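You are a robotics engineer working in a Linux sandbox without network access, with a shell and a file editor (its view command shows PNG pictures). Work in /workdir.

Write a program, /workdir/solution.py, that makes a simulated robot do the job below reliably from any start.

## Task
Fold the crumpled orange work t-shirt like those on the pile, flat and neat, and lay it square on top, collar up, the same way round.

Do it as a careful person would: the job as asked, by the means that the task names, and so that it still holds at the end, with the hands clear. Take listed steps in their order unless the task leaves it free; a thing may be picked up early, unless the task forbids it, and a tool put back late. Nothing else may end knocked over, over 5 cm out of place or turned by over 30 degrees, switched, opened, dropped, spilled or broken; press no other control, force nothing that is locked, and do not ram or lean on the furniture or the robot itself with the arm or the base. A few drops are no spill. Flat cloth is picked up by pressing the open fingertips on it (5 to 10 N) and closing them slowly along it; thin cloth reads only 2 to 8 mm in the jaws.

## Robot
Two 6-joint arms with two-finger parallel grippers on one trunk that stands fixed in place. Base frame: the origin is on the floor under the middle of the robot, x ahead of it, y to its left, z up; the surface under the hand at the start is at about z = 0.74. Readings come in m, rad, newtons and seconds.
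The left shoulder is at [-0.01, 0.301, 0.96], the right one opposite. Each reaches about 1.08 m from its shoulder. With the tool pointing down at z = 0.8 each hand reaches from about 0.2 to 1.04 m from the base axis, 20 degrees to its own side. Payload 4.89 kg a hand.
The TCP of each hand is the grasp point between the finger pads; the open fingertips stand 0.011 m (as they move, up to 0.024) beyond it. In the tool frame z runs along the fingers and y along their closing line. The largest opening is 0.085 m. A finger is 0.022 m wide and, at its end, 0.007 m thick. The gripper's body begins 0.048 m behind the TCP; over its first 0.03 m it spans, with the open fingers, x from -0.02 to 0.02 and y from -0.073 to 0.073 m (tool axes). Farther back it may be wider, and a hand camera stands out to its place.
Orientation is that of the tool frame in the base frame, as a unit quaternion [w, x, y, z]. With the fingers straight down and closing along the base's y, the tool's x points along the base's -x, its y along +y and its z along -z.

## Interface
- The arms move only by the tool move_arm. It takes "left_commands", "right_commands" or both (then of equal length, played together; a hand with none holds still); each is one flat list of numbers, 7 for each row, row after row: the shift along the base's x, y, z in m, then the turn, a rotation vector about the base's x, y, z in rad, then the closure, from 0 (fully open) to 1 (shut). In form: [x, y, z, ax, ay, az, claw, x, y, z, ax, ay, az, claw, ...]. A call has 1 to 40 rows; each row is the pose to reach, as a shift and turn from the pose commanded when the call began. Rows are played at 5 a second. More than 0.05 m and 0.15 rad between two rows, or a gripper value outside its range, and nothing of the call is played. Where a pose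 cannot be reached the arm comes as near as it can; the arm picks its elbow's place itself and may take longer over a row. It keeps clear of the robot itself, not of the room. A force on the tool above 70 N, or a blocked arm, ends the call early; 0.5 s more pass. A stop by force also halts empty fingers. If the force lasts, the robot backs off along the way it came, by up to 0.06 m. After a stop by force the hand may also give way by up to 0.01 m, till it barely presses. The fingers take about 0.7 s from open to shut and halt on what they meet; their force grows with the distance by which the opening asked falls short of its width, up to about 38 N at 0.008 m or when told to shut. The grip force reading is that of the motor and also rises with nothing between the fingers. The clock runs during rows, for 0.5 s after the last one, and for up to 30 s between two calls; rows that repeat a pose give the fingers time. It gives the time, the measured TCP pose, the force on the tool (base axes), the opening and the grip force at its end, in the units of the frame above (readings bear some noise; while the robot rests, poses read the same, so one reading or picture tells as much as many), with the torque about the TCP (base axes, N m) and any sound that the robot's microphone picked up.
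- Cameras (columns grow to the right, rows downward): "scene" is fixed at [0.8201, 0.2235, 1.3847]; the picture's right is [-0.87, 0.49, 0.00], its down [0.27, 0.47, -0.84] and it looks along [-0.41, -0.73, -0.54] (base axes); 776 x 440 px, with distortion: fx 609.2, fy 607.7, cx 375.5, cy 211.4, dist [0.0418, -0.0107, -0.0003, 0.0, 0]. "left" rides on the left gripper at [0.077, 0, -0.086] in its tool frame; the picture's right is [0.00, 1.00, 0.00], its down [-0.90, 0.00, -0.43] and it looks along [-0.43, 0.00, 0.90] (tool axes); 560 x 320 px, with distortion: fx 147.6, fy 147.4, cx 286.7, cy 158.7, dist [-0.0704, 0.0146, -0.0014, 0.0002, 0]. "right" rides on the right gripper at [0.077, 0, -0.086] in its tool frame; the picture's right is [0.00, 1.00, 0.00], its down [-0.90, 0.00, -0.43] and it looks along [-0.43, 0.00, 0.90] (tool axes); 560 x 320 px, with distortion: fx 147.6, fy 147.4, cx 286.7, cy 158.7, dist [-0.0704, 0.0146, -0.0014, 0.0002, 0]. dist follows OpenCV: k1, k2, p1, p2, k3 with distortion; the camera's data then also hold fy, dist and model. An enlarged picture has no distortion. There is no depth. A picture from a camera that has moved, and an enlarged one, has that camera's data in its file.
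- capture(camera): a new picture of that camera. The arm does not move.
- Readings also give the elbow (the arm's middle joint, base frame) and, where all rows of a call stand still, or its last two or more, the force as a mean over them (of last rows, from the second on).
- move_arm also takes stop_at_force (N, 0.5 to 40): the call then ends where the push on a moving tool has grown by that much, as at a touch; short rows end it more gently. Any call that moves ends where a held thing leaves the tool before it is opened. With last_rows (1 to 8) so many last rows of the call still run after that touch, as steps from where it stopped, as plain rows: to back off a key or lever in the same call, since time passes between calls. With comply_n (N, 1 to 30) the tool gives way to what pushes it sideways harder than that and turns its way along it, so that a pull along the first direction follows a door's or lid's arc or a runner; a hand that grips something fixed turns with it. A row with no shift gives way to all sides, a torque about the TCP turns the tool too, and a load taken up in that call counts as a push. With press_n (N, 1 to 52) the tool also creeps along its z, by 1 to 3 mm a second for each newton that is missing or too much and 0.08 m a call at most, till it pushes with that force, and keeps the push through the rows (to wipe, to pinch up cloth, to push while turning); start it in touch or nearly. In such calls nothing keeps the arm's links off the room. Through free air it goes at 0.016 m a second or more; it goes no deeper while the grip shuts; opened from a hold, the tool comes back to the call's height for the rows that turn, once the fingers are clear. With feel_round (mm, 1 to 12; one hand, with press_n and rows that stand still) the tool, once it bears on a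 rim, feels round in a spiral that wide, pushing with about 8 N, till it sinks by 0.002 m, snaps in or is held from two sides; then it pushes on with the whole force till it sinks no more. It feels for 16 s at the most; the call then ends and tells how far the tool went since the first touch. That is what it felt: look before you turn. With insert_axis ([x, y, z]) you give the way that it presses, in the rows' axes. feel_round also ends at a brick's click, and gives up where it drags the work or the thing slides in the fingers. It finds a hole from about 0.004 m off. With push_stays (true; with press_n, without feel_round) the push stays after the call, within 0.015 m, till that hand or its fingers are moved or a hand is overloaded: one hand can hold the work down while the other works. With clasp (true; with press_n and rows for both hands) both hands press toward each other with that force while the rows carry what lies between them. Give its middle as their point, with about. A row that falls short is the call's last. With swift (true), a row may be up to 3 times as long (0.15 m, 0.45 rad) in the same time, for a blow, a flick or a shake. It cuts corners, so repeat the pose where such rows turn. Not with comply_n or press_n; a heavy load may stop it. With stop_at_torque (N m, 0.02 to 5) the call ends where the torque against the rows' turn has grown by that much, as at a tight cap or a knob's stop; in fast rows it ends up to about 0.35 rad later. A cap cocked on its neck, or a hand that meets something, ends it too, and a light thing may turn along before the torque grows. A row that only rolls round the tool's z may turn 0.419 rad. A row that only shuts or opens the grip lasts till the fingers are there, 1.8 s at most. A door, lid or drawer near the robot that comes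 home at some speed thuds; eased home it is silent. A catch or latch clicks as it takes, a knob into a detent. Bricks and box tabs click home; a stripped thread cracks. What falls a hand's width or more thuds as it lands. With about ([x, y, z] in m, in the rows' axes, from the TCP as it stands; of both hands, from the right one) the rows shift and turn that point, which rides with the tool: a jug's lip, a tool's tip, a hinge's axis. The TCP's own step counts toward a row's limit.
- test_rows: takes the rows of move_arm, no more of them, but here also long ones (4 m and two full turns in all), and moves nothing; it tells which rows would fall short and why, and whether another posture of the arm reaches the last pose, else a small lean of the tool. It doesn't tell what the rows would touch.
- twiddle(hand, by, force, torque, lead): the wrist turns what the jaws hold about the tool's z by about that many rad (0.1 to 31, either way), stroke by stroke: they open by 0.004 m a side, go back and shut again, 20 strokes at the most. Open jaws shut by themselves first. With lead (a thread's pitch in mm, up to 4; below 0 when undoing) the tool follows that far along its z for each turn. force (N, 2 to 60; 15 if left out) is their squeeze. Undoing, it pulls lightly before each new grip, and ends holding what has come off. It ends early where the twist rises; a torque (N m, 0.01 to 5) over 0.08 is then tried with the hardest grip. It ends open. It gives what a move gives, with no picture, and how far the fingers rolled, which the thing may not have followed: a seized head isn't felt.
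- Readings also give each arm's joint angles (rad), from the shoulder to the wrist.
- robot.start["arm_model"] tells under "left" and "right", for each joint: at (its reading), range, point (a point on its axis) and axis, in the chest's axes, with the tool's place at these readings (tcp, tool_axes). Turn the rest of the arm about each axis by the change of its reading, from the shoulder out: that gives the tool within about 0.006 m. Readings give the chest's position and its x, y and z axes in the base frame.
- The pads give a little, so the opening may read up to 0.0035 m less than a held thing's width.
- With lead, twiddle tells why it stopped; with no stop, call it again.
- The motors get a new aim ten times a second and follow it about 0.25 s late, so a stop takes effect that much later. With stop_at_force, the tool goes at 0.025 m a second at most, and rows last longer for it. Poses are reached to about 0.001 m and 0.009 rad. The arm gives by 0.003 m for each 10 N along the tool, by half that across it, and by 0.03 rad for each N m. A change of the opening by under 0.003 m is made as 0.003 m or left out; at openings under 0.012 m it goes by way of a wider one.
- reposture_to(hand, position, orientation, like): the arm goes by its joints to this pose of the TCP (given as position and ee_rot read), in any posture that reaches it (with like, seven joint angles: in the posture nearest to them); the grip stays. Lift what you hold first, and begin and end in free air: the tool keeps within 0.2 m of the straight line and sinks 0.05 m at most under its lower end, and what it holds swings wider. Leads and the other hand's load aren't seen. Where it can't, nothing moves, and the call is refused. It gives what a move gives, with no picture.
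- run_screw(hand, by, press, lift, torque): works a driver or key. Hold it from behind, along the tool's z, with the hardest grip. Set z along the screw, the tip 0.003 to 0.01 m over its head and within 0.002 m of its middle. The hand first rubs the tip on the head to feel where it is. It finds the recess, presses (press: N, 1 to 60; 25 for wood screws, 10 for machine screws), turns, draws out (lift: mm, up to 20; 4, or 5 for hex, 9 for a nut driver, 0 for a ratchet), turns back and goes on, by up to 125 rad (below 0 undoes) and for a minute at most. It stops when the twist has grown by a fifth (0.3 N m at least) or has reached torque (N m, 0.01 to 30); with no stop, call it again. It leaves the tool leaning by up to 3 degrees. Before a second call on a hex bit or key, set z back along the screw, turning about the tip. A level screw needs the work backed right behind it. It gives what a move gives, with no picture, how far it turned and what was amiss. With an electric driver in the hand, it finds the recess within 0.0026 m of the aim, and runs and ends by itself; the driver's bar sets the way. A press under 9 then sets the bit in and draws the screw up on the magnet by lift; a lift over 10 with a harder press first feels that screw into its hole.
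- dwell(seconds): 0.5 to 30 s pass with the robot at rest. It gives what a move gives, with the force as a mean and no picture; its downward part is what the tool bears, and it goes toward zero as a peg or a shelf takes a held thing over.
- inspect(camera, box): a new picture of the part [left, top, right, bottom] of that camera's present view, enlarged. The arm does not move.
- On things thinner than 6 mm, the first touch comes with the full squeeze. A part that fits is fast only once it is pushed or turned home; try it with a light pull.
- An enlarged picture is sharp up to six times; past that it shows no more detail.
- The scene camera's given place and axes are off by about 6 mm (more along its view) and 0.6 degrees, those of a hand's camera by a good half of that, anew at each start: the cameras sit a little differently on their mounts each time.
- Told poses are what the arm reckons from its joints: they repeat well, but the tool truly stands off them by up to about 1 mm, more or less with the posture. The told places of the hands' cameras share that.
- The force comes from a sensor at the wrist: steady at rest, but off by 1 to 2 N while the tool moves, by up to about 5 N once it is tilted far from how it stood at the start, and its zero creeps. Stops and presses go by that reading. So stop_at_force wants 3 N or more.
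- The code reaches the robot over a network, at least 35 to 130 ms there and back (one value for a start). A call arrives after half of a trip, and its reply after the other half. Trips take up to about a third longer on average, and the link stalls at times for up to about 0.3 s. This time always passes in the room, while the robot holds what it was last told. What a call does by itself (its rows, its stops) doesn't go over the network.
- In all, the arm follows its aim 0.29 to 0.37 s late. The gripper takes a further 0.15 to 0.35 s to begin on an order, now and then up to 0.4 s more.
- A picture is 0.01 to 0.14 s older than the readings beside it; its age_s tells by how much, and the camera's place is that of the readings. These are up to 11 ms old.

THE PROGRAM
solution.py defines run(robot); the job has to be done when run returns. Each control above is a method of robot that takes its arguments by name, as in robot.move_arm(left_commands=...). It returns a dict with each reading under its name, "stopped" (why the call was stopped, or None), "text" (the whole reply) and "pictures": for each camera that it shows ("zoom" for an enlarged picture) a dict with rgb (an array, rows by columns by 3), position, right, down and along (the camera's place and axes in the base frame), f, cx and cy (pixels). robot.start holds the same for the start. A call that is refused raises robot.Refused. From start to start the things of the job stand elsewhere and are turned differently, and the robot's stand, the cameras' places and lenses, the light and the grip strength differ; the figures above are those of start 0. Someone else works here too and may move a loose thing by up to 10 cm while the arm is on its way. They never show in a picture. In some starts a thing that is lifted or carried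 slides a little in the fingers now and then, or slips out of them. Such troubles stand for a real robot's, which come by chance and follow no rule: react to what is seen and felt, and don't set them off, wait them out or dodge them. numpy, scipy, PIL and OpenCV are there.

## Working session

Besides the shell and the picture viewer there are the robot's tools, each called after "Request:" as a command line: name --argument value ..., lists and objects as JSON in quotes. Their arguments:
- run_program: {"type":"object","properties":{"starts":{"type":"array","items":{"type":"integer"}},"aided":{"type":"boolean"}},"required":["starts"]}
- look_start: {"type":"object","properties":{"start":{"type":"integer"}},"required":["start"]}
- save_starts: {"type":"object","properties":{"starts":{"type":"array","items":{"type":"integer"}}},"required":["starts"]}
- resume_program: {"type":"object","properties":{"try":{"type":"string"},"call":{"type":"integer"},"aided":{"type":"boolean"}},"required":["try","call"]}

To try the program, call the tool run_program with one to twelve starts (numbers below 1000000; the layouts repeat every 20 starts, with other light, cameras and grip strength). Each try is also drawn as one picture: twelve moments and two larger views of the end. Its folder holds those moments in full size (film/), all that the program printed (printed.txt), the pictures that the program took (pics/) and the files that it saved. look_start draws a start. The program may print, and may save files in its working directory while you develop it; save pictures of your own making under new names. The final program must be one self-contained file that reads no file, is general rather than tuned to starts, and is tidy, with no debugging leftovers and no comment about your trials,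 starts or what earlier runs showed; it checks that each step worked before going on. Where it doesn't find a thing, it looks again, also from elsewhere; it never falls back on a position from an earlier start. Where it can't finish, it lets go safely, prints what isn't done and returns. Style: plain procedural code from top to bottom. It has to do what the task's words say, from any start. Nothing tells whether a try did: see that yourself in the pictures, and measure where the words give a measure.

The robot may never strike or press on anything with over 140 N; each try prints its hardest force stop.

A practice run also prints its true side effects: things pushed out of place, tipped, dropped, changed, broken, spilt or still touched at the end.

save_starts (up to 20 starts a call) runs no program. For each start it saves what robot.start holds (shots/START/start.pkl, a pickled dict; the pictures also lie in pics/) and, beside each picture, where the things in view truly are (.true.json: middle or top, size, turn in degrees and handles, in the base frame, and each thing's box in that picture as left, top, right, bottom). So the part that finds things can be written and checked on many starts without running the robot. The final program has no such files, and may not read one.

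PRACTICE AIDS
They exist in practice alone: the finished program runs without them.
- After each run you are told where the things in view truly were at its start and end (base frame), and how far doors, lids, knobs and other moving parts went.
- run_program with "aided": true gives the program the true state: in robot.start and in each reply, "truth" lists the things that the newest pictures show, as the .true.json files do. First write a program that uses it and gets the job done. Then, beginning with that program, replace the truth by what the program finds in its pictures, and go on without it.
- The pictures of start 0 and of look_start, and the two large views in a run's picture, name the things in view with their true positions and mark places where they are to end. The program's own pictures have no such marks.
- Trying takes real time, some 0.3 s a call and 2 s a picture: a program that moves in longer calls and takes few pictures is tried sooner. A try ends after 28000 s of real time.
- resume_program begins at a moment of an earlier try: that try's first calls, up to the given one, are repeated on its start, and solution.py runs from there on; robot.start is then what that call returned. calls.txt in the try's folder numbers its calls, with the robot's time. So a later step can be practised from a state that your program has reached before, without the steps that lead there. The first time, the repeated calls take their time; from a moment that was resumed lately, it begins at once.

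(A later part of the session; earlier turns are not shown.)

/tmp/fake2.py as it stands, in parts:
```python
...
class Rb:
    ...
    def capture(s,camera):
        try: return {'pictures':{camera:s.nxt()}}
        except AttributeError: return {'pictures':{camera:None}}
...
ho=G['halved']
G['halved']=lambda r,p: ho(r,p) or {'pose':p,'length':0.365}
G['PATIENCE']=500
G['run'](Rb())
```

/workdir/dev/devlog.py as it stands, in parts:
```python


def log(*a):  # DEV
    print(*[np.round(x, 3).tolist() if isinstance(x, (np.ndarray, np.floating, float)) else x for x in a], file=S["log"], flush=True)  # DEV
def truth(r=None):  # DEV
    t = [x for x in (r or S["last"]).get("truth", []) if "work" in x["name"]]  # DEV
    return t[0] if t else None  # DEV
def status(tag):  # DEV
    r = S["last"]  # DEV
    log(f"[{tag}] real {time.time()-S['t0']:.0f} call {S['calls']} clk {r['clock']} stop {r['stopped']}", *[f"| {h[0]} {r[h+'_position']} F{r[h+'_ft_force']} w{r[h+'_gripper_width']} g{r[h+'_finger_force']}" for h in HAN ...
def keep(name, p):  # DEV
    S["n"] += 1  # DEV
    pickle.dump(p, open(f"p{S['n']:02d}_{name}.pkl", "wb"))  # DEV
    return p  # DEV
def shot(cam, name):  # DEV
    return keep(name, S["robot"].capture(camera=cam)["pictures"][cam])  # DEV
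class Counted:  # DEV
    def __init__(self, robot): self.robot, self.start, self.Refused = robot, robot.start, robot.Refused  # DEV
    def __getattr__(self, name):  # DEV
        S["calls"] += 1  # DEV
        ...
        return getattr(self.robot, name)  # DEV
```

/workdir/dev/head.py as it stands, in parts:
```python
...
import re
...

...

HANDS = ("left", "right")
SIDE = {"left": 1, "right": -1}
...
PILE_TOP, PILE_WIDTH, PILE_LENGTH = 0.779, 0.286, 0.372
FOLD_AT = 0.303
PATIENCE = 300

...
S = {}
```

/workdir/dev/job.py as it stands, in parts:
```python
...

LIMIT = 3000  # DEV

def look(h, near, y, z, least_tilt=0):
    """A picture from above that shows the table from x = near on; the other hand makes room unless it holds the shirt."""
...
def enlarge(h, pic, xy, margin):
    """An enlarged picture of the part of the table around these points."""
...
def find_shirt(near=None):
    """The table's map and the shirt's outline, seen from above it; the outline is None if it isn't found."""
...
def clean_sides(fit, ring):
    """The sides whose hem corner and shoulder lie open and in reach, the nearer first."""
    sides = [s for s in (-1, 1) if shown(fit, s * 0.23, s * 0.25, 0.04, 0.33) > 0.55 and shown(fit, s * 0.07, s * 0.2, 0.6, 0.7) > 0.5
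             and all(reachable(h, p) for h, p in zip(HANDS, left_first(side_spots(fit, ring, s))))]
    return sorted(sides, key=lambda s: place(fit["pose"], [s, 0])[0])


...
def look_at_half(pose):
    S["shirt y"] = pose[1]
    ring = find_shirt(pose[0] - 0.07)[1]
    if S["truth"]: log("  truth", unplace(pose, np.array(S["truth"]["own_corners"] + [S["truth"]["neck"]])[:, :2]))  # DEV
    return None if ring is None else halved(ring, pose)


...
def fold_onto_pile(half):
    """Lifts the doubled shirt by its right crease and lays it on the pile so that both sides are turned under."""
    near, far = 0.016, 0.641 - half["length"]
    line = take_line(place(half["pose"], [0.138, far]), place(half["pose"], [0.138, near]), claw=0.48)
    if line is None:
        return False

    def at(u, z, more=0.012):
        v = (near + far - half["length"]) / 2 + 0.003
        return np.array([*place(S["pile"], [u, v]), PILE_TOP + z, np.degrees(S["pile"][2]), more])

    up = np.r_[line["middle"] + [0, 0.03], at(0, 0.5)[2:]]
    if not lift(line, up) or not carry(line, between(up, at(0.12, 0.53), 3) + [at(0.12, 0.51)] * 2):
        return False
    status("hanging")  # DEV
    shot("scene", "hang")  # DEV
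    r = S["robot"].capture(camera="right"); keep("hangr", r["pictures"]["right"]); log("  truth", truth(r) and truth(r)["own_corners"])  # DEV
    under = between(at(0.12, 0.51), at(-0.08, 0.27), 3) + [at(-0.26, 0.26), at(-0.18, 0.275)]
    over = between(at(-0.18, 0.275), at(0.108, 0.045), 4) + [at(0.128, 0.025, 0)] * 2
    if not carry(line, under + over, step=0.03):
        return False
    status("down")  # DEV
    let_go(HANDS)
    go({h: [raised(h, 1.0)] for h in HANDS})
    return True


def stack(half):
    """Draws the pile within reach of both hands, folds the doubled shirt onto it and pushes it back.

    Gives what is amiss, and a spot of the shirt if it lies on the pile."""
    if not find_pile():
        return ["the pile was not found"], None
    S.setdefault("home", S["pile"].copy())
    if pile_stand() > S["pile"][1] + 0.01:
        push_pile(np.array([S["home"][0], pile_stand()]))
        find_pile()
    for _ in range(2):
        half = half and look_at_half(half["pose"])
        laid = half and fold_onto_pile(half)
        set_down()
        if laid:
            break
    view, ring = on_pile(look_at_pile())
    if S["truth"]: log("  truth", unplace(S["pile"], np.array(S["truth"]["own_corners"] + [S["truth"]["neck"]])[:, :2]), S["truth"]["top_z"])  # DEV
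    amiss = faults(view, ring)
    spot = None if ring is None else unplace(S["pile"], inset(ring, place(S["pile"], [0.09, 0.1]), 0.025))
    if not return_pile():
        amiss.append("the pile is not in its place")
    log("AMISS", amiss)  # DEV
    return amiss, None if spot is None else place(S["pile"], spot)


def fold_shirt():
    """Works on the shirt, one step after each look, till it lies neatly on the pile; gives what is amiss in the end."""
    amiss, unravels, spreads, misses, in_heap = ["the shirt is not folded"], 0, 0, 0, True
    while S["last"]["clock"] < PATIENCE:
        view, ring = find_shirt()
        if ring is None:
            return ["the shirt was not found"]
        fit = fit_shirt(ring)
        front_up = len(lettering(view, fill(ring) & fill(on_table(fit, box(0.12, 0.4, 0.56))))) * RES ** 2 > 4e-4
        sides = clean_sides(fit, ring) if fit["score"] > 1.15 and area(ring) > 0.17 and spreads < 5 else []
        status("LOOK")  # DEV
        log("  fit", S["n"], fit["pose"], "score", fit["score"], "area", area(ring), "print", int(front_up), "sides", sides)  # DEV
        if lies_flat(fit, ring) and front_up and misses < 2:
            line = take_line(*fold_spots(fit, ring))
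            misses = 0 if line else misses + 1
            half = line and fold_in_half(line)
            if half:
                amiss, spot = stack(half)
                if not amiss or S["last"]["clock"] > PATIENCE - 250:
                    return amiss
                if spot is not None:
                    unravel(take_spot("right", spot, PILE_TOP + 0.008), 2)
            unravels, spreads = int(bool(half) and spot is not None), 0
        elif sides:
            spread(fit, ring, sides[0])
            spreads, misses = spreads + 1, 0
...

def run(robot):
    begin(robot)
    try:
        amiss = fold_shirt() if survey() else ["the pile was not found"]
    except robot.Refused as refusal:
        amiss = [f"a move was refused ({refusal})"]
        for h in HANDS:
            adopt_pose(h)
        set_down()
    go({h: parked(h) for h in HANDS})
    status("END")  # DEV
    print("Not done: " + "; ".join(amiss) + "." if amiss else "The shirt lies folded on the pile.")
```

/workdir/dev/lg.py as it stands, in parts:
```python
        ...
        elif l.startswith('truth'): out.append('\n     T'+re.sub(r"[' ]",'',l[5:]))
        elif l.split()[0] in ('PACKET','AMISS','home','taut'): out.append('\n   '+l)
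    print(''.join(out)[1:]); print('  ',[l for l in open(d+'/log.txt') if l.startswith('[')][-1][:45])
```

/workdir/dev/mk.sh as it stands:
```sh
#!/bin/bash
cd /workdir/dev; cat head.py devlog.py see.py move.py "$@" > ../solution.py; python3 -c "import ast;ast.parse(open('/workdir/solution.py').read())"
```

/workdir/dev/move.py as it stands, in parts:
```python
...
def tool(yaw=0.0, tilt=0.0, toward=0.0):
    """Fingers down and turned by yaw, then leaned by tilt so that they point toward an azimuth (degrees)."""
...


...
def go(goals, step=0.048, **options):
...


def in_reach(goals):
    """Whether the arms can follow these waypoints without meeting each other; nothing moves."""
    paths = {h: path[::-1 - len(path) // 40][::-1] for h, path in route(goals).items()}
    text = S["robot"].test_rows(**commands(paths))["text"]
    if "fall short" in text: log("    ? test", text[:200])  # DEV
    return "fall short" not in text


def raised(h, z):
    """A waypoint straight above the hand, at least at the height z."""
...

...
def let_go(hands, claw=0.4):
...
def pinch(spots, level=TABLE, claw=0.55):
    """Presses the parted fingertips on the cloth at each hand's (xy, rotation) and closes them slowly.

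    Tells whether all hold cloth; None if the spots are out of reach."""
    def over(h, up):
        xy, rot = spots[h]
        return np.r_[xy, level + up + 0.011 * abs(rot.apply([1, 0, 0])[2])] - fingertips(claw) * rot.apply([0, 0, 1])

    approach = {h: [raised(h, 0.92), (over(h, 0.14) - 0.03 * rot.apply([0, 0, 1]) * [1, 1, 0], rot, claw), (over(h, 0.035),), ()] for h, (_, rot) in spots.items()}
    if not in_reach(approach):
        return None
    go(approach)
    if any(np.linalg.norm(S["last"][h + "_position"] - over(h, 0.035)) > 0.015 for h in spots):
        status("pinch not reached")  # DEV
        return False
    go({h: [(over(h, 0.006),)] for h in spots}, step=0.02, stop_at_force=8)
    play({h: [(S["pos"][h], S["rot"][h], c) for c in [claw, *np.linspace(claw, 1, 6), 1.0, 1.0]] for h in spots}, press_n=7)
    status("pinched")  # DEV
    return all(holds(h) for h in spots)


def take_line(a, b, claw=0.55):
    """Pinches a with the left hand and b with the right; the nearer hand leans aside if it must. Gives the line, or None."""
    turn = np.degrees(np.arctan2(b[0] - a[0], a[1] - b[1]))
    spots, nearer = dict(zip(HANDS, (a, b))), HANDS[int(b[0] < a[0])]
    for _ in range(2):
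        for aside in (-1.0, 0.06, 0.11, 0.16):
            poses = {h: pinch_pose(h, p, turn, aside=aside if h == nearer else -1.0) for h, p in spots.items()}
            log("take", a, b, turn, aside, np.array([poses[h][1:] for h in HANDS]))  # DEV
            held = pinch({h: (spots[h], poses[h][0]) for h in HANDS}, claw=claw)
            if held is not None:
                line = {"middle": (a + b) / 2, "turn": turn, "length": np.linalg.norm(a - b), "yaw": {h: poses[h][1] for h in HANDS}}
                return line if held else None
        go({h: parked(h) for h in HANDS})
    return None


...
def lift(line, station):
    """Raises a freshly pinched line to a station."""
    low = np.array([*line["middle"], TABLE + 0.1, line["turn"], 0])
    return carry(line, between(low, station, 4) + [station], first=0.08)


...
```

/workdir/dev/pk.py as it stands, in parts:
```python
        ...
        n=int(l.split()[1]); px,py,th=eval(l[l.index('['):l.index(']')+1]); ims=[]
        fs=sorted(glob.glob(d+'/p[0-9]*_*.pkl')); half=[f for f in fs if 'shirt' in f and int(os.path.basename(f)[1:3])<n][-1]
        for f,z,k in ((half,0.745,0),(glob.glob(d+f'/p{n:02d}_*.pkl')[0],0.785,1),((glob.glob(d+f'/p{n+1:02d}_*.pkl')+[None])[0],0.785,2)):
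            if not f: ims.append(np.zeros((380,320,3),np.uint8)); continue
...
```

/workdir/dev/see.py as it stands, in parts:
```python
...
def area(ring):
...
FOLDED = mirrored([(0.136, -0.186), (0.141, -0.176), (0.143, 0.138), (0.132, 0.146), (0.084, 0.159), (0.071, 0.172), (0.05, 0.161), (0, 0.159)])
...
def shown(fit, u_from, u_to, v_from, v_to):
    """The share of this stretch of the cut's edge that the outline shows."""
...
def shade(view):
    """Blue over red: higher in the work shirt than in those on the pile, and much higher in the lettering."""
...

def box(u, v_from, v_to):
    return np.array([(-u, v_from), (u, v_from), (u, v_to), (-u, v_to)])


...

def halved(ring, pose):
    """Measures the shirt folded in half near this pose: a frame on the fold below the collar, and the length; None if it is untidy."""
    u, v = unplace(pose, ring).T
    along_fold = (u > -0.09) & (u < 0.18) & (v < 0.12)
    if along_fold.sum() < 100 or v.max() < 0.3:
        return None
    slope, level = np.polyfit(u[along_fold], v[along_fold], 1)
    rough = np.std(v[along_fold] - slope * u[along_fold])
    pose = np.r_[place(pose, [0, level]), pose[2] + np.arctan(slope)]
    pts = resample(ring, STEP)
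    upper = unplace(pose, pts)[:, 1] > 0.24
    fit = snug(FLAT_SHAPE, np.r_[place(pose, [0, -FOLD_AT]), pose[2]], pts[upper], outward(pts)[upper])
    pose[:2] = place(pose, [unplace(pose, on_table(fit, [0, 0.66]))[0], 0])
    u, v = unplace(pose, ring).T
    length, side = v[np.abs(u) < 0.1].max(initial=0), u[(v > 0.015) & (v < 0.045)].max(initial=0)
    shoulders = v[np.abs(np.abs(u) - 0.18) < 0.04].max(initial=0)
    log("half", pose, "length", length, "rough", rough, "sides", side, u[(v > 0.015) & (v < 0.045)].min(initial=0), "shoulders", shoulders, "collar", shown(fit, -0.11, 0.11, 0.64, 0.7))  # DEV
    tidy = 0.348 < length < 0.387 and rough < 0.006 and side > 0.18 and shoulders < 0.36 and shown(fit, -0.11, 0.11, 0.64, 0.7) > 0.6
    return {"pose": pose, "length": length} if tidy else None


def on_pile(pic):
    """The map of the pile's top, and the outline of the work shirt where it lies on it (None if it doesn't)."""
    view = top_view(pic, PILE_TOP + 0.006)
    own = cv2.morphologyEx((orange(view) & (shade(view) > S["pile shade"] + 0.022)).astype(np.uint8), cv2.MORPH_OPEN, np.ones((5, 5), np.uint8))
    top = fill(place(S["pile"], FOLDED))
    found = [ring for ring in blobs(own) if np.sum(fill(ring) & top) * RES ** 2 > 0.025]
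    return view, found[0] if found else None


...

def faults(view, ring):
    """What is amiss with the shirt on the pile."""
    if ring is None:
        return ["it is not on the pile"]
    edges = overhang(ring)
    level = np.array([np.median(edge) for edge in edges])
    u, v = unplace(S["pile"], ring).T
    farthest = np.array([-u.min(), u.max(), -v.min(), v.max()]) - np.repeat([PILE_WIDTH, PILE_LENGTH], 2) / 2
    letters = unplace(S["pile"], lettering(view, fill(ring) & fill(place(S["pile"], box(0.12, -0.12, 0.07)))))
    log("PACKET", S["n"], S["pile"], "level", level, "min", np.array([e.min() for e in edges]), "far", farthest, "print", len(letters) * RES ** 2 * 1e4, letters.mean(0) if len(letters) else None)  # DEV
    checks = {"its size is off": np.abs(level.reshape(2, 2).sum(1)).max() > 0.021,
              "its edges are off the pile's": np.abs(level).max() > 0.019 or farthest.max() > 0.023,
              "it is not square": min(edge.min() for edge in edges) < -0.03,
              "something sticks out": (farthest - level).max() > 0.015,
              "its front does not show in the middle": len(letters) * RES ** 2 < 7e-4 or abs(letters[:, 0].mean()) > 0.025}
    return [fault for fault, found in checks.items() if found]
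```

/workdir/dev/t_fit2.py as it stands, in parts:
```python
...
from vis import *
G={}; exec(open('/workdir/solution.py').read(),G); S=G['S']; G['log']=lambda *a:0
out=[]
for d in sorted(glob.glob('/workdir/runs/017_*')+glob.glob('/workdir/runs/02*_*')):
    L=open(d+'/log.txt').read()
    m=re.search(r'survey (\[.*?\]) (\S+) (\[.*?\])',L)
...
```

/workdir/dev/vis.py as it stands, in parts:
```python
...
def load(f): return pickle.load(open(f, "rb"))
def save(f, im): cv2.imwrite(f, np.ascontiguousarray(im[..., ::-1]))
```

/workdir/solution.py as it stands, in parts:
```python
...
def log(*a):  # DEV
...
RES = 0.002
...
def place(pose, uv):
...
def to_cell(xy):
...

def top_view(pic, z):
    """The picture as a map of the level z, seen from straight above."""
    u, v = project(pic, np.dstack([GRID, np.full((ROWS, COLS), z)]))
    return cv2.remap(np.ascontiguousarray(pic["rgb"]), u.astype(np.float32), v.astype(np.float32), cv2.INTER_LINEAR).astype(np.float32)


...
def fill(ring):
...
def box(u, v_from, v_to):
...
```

View /workdir/pics/o1.png

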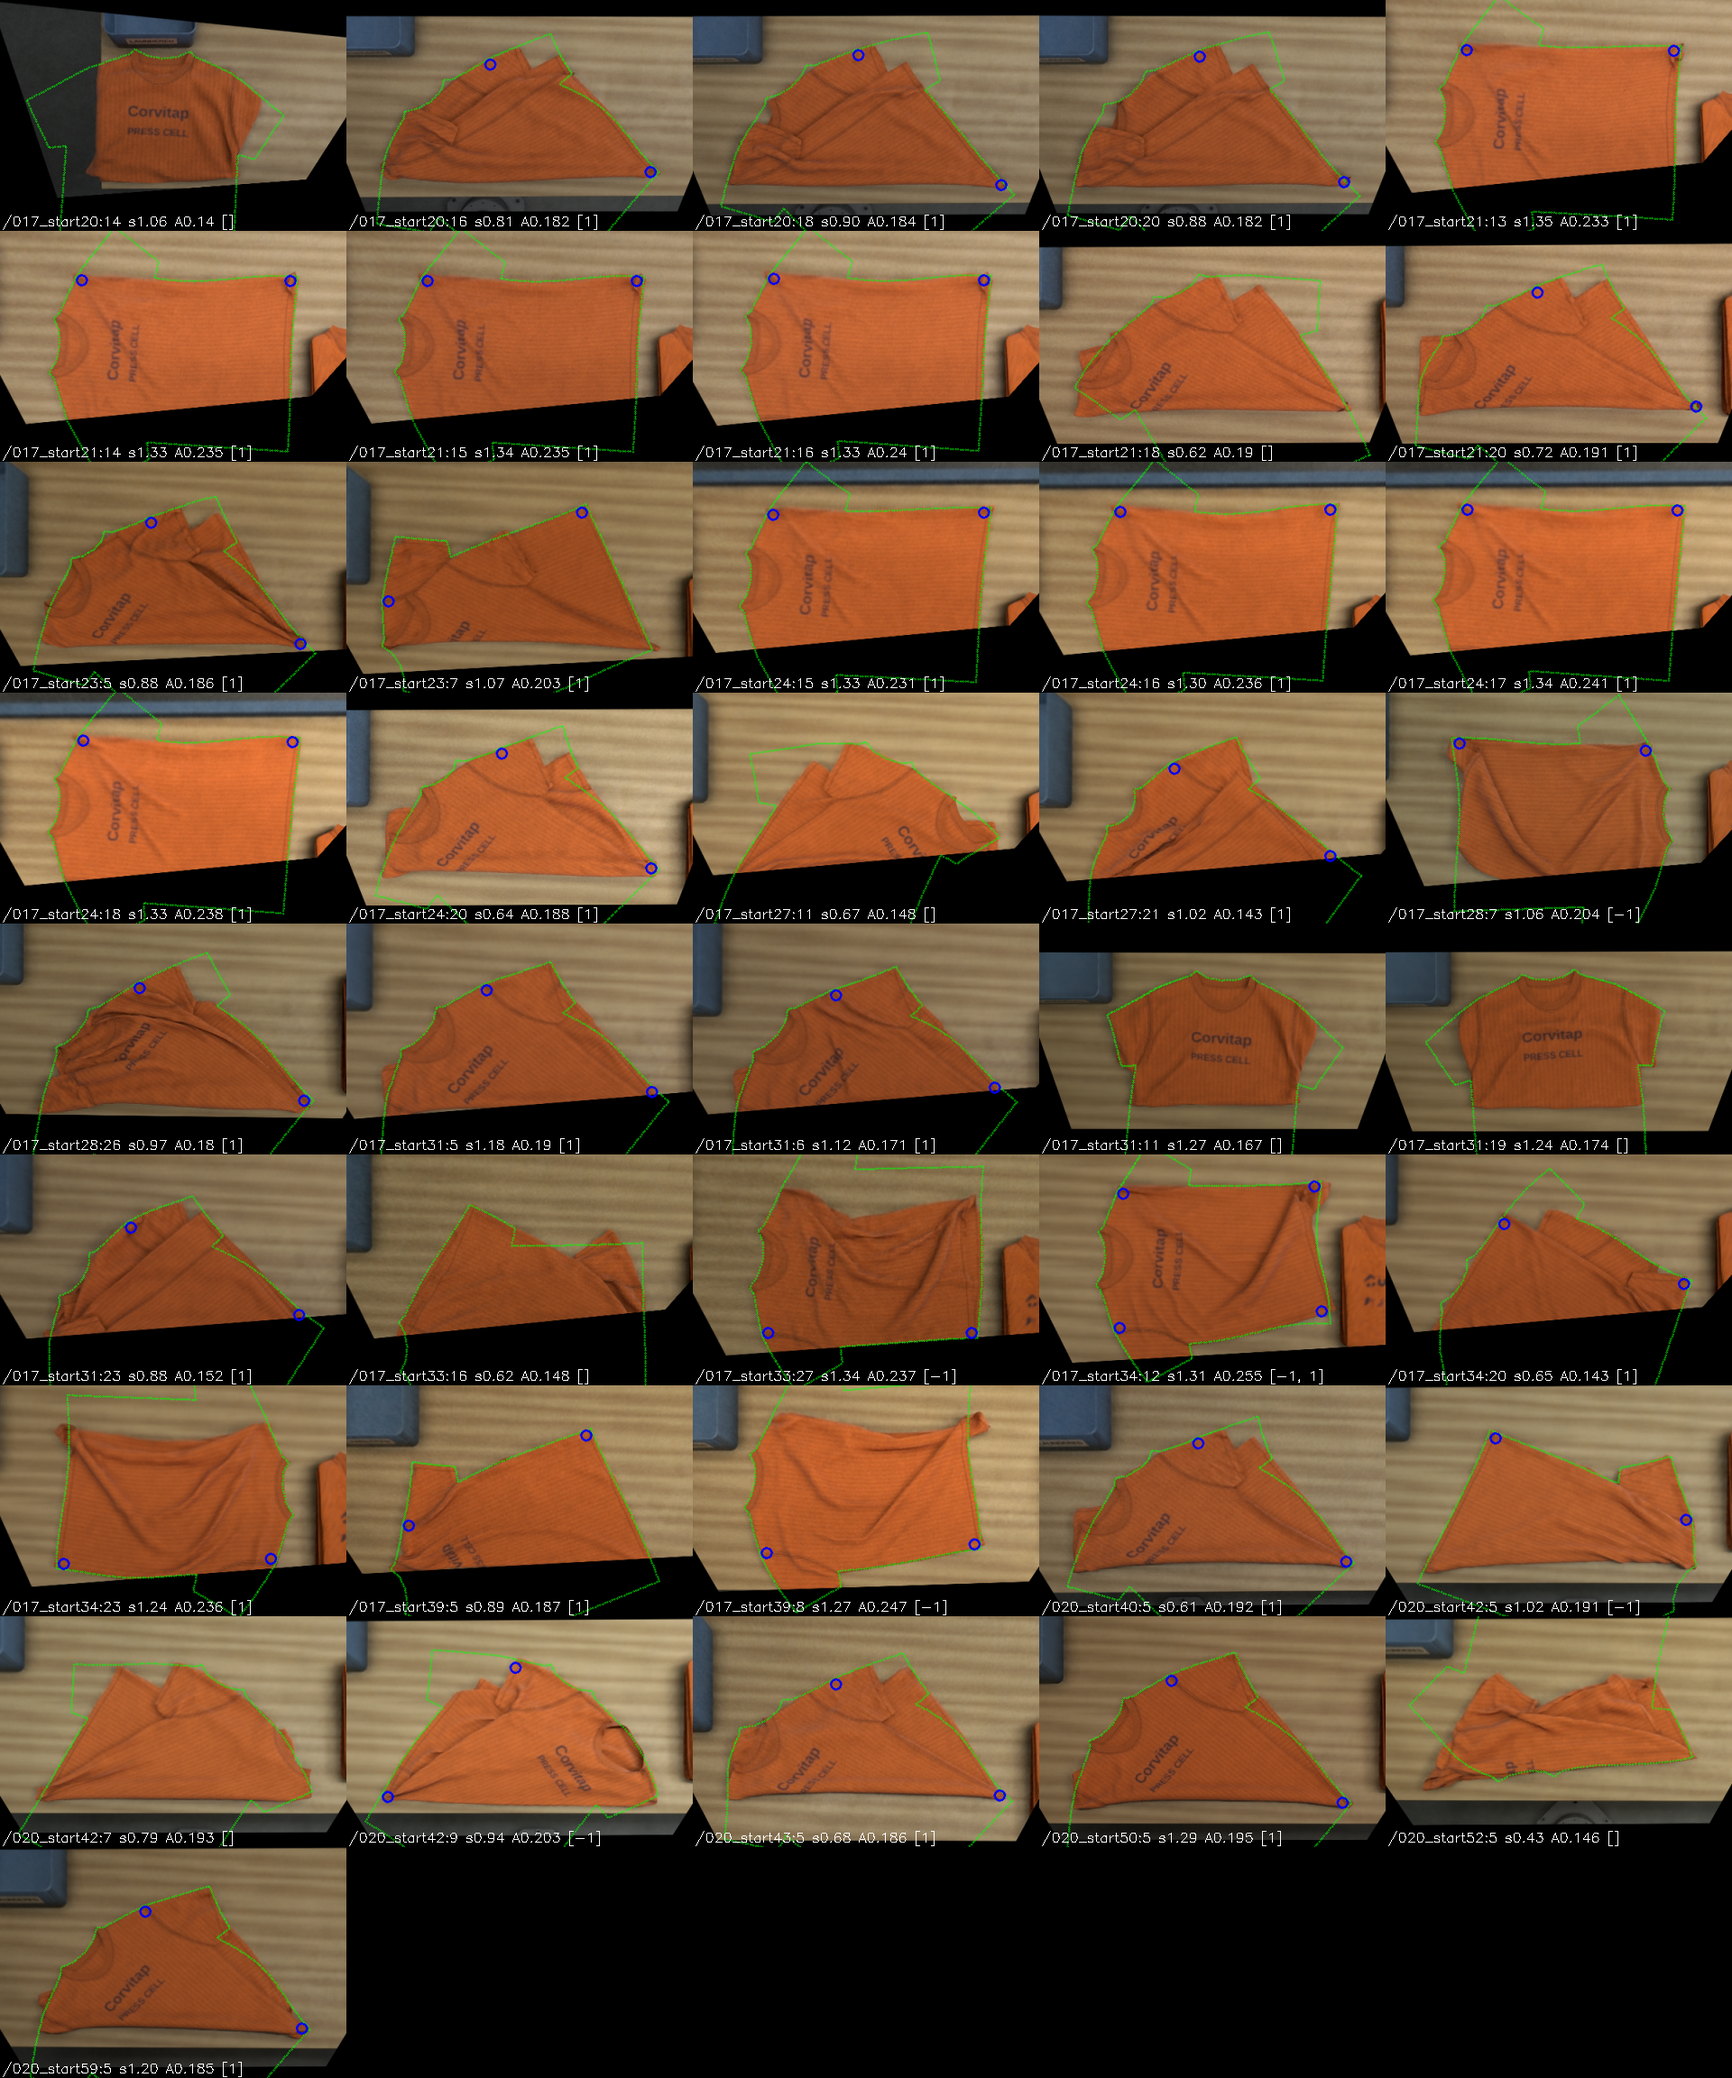

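```bash
cd /workdir/dev && cat > t_wr.py <<'EOF'
import glob,re,os,pickle,sys
from vis import *
G={}; exec(open('/workdir/solution.py').read(),G); S=G['S']; G['log']=lambda *a:0
globals().update({k:G[k] for k in ('top_view','place','box','fill','to_cell','RES','unplace','GRID')})
def creases(view,mask):
    r,_,b=cv2.split(view+1)
    ink=cv2.dilate((cv2.GaussianBlur(b/r,(0,0),1)>1.35*np.median((b/r)[mask])).astype(np.uint8),np.ones((7,7),np.uint8))>0
    m=(mask&~ink).astype(np.float32)
    sm=lambda s: cv2.GaussianBlur(r*m,(0,0),s)/(cv2.GaussianBlur(m,(0,0),s)+1e-6)
    d=np.where(m>0,sm(1.5)/(sm(8)+1e-6),1)
    return d
out=[]
for d in sorted(sum([glob.glob(f'/workdir/runs/{a}*') for a in sys.argv[1].split(',')],[])):
    L=open(d+'/log.txt').read(); fs=sorted(glob.glob(d+'/p[0-9]*_*.pkl'))
    for m in re.finditer(r'PACKET (\d+) (\[.*?\])',L):
        n=int(m[1]); pile=np.array(eval(m[2])); hp=np.array(eval(re.findall(r'half (\[.*?\])',L[:m.start()])[-1]))
        half=[f for f in fs if 'shirt' in f and int(os.path.basename(f)[1:3])<n][-1]
        ims=[]; txt=[]
        for f,z,pose,reg in ((half,0.745,np.r_[place(hp,[0,0.183]),hp[2]],box(0.15,-0.17,0.07)),(glob.glob(d+f'/p{n:02d}_*.pkl')[0],0.785,pile,box(0.115,-0.16,0.07))):
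            view=top_view(load(f),z); mask=fill(place(pose,reg)); D=creases(view,mask)
            txt.append(f"{np.std(D[mask])*100:.1f} {(D<0.94).sum()*RES**2*1e4:.0f} {(D<0.90).sum()*RES**2*1e4:.0f}")
            c=to_cell(pose[:2]).astype(int); cr=lambda a:a[c[1]-100:c[1]+100,c[0]-80:c[0]+80]
            ims+=[cr(np.clip(view,0,255).astype(np.uint8)),cr(np.dstack([np.clip(128+(D-1)*900,0,255).astype(np.uint8)]*3))]
        im=np.hstack(ims).copy(); cv2.putText(im,f"{d[-2:]} {txt[0]}",(2,12),0,0.45,(255,255,255)); cv2.putText(im,txt[1],(330,12),0,0.45,(255,255,255)); out.append(im); print(d[-11:],txt)
out+=[np.zeros_like(out[0])]*(-len(out)%3)
save('/workdir/pics/o1.png',np.vstack([np.hstack(out[i:i+3]) for i in range(0,len(out),3)]))
EOF
python3 t_wr.py 020
```

```text
020_start40 ['2.3 15 2', '2.4 10 0']
020_start41 ['1.5 5 1', '1.8 2 0']
020_start43 ['1.1 0 0', '2.0 6 0']
020_start45 ['3.2 15 11', '2.4 12 3']
020_start47 ['1.6 3 0', '1.9 11 1']
020_start50 ['1.6 2 0', '2.0 11 0']
020_start51 ['1.1 0 0', '1.7 7 1']
020_start52 ['1.8 4 0', '2.0 6 1']
020_start54 ['1.5 4 2', '2.2 7 2']
```

View /workdir/pics/o1.png

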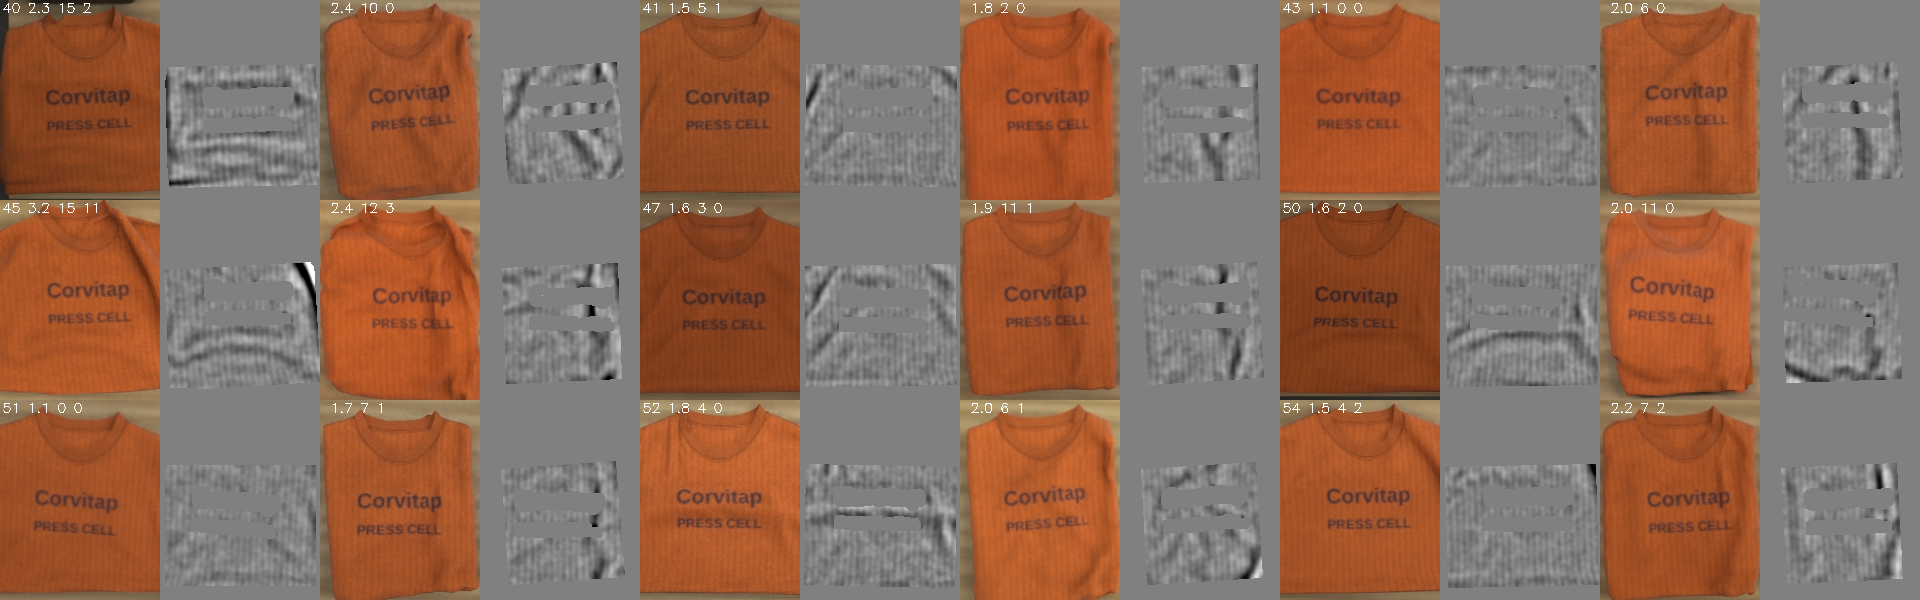

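```bash
cd /workdir/dev && cp job.py job_v3.py && cp move.py move_v3.py && cp see.py see_v3.py && python3 - <<'EOF'
import re
def sub(f,a,b,n=1):
    s=open(f).read(); assert s.count(a)>=1,(f,a); assert n!=1 or s.count(a)==1,(f,a,s.count(a)); open(f,'w').write(s.replace(a,b))
sub('head.py','FOLD_AT = 0.303','FOLD_AT = 0.313')
sub('head.py','PATIENCE = 300','PATIENCE = 680')
sub('job.py','LIMIT = 3000','LIMIT = 5200')
# moving
sub('move.py','''        status("pinch not reached")  # DEV
        return False''','''        status("pinch not reached")  # DEV
        return None''')
sub('move.py','''    status("pinched")  # DEV
''','''    status("closed")  # DEV
    go({h: [(S["pos"][h] + [0, 0, 0.012],), ()] for h in spots}, step=0.005)
    status("pinched")  # DEV
''')
sub('move.py','''    for _ in range(2):
        for aside in (-1.0, 0.06, 0.11, 0.16):''','''    crossed = abs(a[0] - b[0]) > 0.33 and SIDE[nearer] * spots[nearer][1] < -0.05
    for _ in range(2):
        for aside in (-1.0, 0.06, 0.11, 0.16)[int(crossed):]:''')
sub('move.py','first=0.08','first=0.07')
sub('move.py','''    if "fall short" in text: log("    ? test", text[:200])  # DEV''','''    if "every row is in reach" not in text or "fall short" in text: log("    ? test", text[:200].replace("\\n", " "))  # DEV''')
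# seeing
sub('see.py','''def box(u, v_from, v_to):''','''def creased(view, part):
    """The area within a mask that lies in the shade of sharp creases."""
    red = view[..., 0]
    ink = shade(view) > 1.35 * np.median(shade(view)[part])
    plain = (part & (cv2.dilate(ink.astype(np.uint8), np.ones((7, 7), np.uint8)) == 0)).astype(np.float32)
    fine, broad = [cv2.GaussianBlur(red * plain, (0, 0), s) / (cv2.GaussianBlur(plain, (0, 0), s) + 1e-6) for s in (1.5, 8)]
    return np.sum((plain > 0) & (fine < 0.9 * broad)) * RES ** 2


def box(u, v_from, v_to):''')
sub('see.py','def halved(ring, pose):','def halved(view, ring, pose):')
sub('see.py','''    log("half", pose,''','''    creases = creased(view, fill(place(pose, box(0.15, 0.015, 0.255))))
    log("half", pose, "creases", creases * 1e4,''')
sub('see.py','''    tidy = 0.348 < length < 0.387 and rough < 0.006 and side > 0.18 and shoulders < 0.36 and shown(fit, -0.11, 0.11, 0.64, 0.7) > 0.6
    return {"pose": pose, "length": length} if tidy else None''','''    in_shape = 0.345 < length < 0.383 and side > 0.18 and shoulders < 0.355 and shown(fit, -0.11, 0.11, 0.64, 0.7) > 0.6
    return {"pose": pose, "length": length} if in_shape and rough < 0.006 and creases < 8e-4 else None''')
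sub('see.py','top_view(pic, PILE_TOP + 0.006)','top_view(pic, PILE_TOP + 0.015)')
sub('see.py','''def faults(view, ring):
    """What is amiss with the shirt on the pile."""''','''def faults(view, ring, margin):
    """What is amiss with the shirt on the pile, or comes within this margin of being so."""''')
sub('see.py','''    level = np.array([np.median(edge) for edge in edges])''','''    level = np.array([np.median(edge) for edge in edges]) - [0, 0, 0, 0.004]''')
sub('see.py','''    log("PACKET", S["n"], S["pile"],''','''    creases = creased(view, fill(place(S["pile"], box(0.115, -0.16, 0.07))))
    log("PACKET", S["n"], S["pile"], "creases", creases * 1e4,''')
sub('see.py','''.max() > 0.021,''','''.max() > 0.023 - margin,''')
sub('see.py','''np.abs(level).max() > 0.019 or farthest.max() > 0.023,''','''max(np.abs(level).max(), farthest.max() - 0.002) > 0.023 - margin,''')
sub('see.py','''(farthest - level).max() > 0.015,''','''(farthest - level).max() > 0.015 - margin / 2,
              "it is creased": creases > 10e-4,''')
# job
sub('job.py','''    sides = [s for s in (-1, 1) if shown''','''    if area(ring) < 0.17 or fit["score"] < (0.55 if shown(fit, -0.18, 0.18, 0.6, 0.7) > 0.65 else 1.15):
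        return []
    sides = [s for s in (-1, 1) if shown''')
sub('job.py','''clean_sides(fit, ring) if fit["score"] > 1.15 and area(ring) > 0.17 and spreads < 5 else []''','''clean_sides(fit, ring) if spreads < 5 else []''')
sub('job.py','''    ring = find_shirt(pose[0] - 0.07)[1]''','''    view, ring = find_shirt(pose[0] - 0.07)''')
sub('job.py','halved(ring, pose)','halved(view, ring, pose)')
sub('job.py','''    near, far = 0.016, 0.641 - half["length"]
    line = take_line(place(half["pose"], [0.138, far]), place(half["pose"], [0.138, near]), claw=0.48)
    if line is None:
        return False
''','''    for retry in range(3):
        near, far = 0.016, 0.62 - half["length"] - 0.01 * retry
        line = take_line(place(half["pose"], [0.138, far]), place(half["pose"], [0.138, near]), claw=0.48)
        if line is None:
            return False
        # A thin grip at the far end has missed the hem, which lies underneath.
        if S["last"]["left_gripper_width"] > 0.004 or retry == 2:
            break
        let_go(HANDS)
''')
sub('job.py','def stack(half):','def stack(half, margin):')
sub('job.py','faults(view, ring)','faults(view, ring, margin)')
sub('job.py','amiss, spot = stack(half)','amiss, spot = stack(half, 0.004 if S["last"]["clock"] < PATIENCE / 2 else 0.0)')
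sub('job.py','''def run(robot):''','''def stereo(tag):  # DEV
    for dx, dy in ((-0.08, 0.0), (0.06, 0.0), (0.0, 0.1)):  # DEV
        pic = look("right", S["pile"][0] - 0.18 + dx, S["pile"][1] + dy, 1.2)  # DEV
        keep("st" + tag, enlarge("right", pic, place(S["pile"], FOLDED), 0.06))  # DEV
    log("TOP", tag, S["truth"] and (S["truth"]["top_z"], S["truth"]["middle"], S["truth"].get("size")))  # DEV
def pat():  # DEV
    stereo("a")  # DEV
    rot = tool(np.degrees(S["pile"][2]) + 180)  # DEV
    for u in (0.112, -0.112):  # DEV
        way = []  # DEV
        for v in (-0.125, -0.08, 0.07):  # DEV
            xy = place(S["pile"], [u, v])  # DEV
            way += [(np.r_[xy, 0.87], rot, 0.0), (np.r_[xy, 0.83],), (np.r_[xy, PILE_TOP + 0.024],), (), (np.r_[xy, 0.87],)]  # DEV
        go({"right": [(np.r_[place(S["pile"], [u, -0.125]), 0.95], rot, 0.0)] + way + [raised("right", 1.0)]})  # DEV
        r = S["robot"].capture(camera="right"); log("TOP", u, truth(r) and (truth(r)["top_z"], truth(r)["middle"]))  # DEV
    stereo("b")  # DEV
def run(robot):''')
sub('job.py','''    except robot.Refused as refusal:''','''        if not amiss and S["last"]["clock"] < 450: pat()  # DEV
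    except robot.Refused as refusal:''')
sub('lg.py',"('PACKET','AMISS','home','taut')","('PACKET','AMISS','home','taut','TOP')")
EOF
./mk.sh job.py; cd ..; python3 -c "
import json,glob;print([x for x in json.load(open(glob.glob('shots/11/pics/*scene*.true.json')[0]))] )" | cut -c1-1500; sed -i "s/lambda r,p: ho(r,p)/lambda v,r,p: ho(v,r,p)/; s/^G\['run'\](Rb())/G['run'](Rb()); G['S']['robot'].robot.q['stereo']=[L('016_start13\/p04_pile.pkl')]*20; G['pat']()/" /tmp/fake2.py; python3 /tmp/fake2.py; tail -5 /tmp/log.txt | cut -c1-150
```

```text
['time_s', 'things']
Not done: it is not on the pile.
[END] real 8 call 164 clk 297.3999999999999 stop None | l [0.42, 0.6200000000000001, 1.15] F[0.0, 0.0, 0.0] w0.085 g0.1 | r [0.42, -0.62, 1.15] F[0.0,
TOP a None
TOP 0.112 None
TOP -0.112 None
TOP b None
```

```bash
cd /workdir && python3 -c "
import json,glob;print([x for x in json.load(open(glob.glob('shots/11/pics/*scene*.true.json')[0]))['things'] if 'shirt' in x['name']] )" | cut -c1-1500
```

```text
[{'name': 'orange work t-shirt', 'centre': [0.579, -0.058, 0.781], 'corners': [[0.72, -0.053, 0.742], [0.591, 0.062, 0.751], [0.437, -0.023, 0.752], [0.563, -0.171, 0.771]], 'top_z': 0.881, 'own_corners': [[0.441, -0.021, 0.742], [0.578, -0.039, 0.741], [0.497, -0.139, 0.743], [0.506, 0.018, 0.741]], 'lies_open': 0.13, 'neck': [0.719, -0.06, 0.749], 'box': [218, 296, 418, 443]}, {'name': 'folded orange t-shirt', 'centre': [0.57, -0.474, 0.769], 'size': [0.286, 0.372, 0.02], 'yaw': -89.0, 'tilt': 0, 'foot_top_z': [0.76, 0.779], 'box': [-37, 164, 189, 411]}, {'name': 'folded orange t-shirt', 'centre': [0.576, -0.482, 0.749], 'size': [0.286, 0.372, 0.02], 'yaw': -91.0, 'tilt': 0, 'foot_top_z': [0.736, 0.762], 'box': [-29, 213, 193, 413]}]
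```

```bash
cd /workdir && sed -i 's/\["middle"\], S\["truth"\].get("size")/["centre"], S["truth"]["corners"]/; s/truth(r)\["middle"\]/truth(r)["centre"]/' dev/job.py && grep -n '"TOP"' dev/job.py && dev/mk.sh job.py
```

```text
420:    log("TOP", tag, S["truth"] and (S["truth"]["top_z"], S["truth"]["centre"], S["truth"]["corners"]))  # DEV
430:        r = S["robot"].capture(camera="right"); log("TOP", u, truth(r) and (truth(r)["top_z"], truth(r)["centre"]))  # DEV
```

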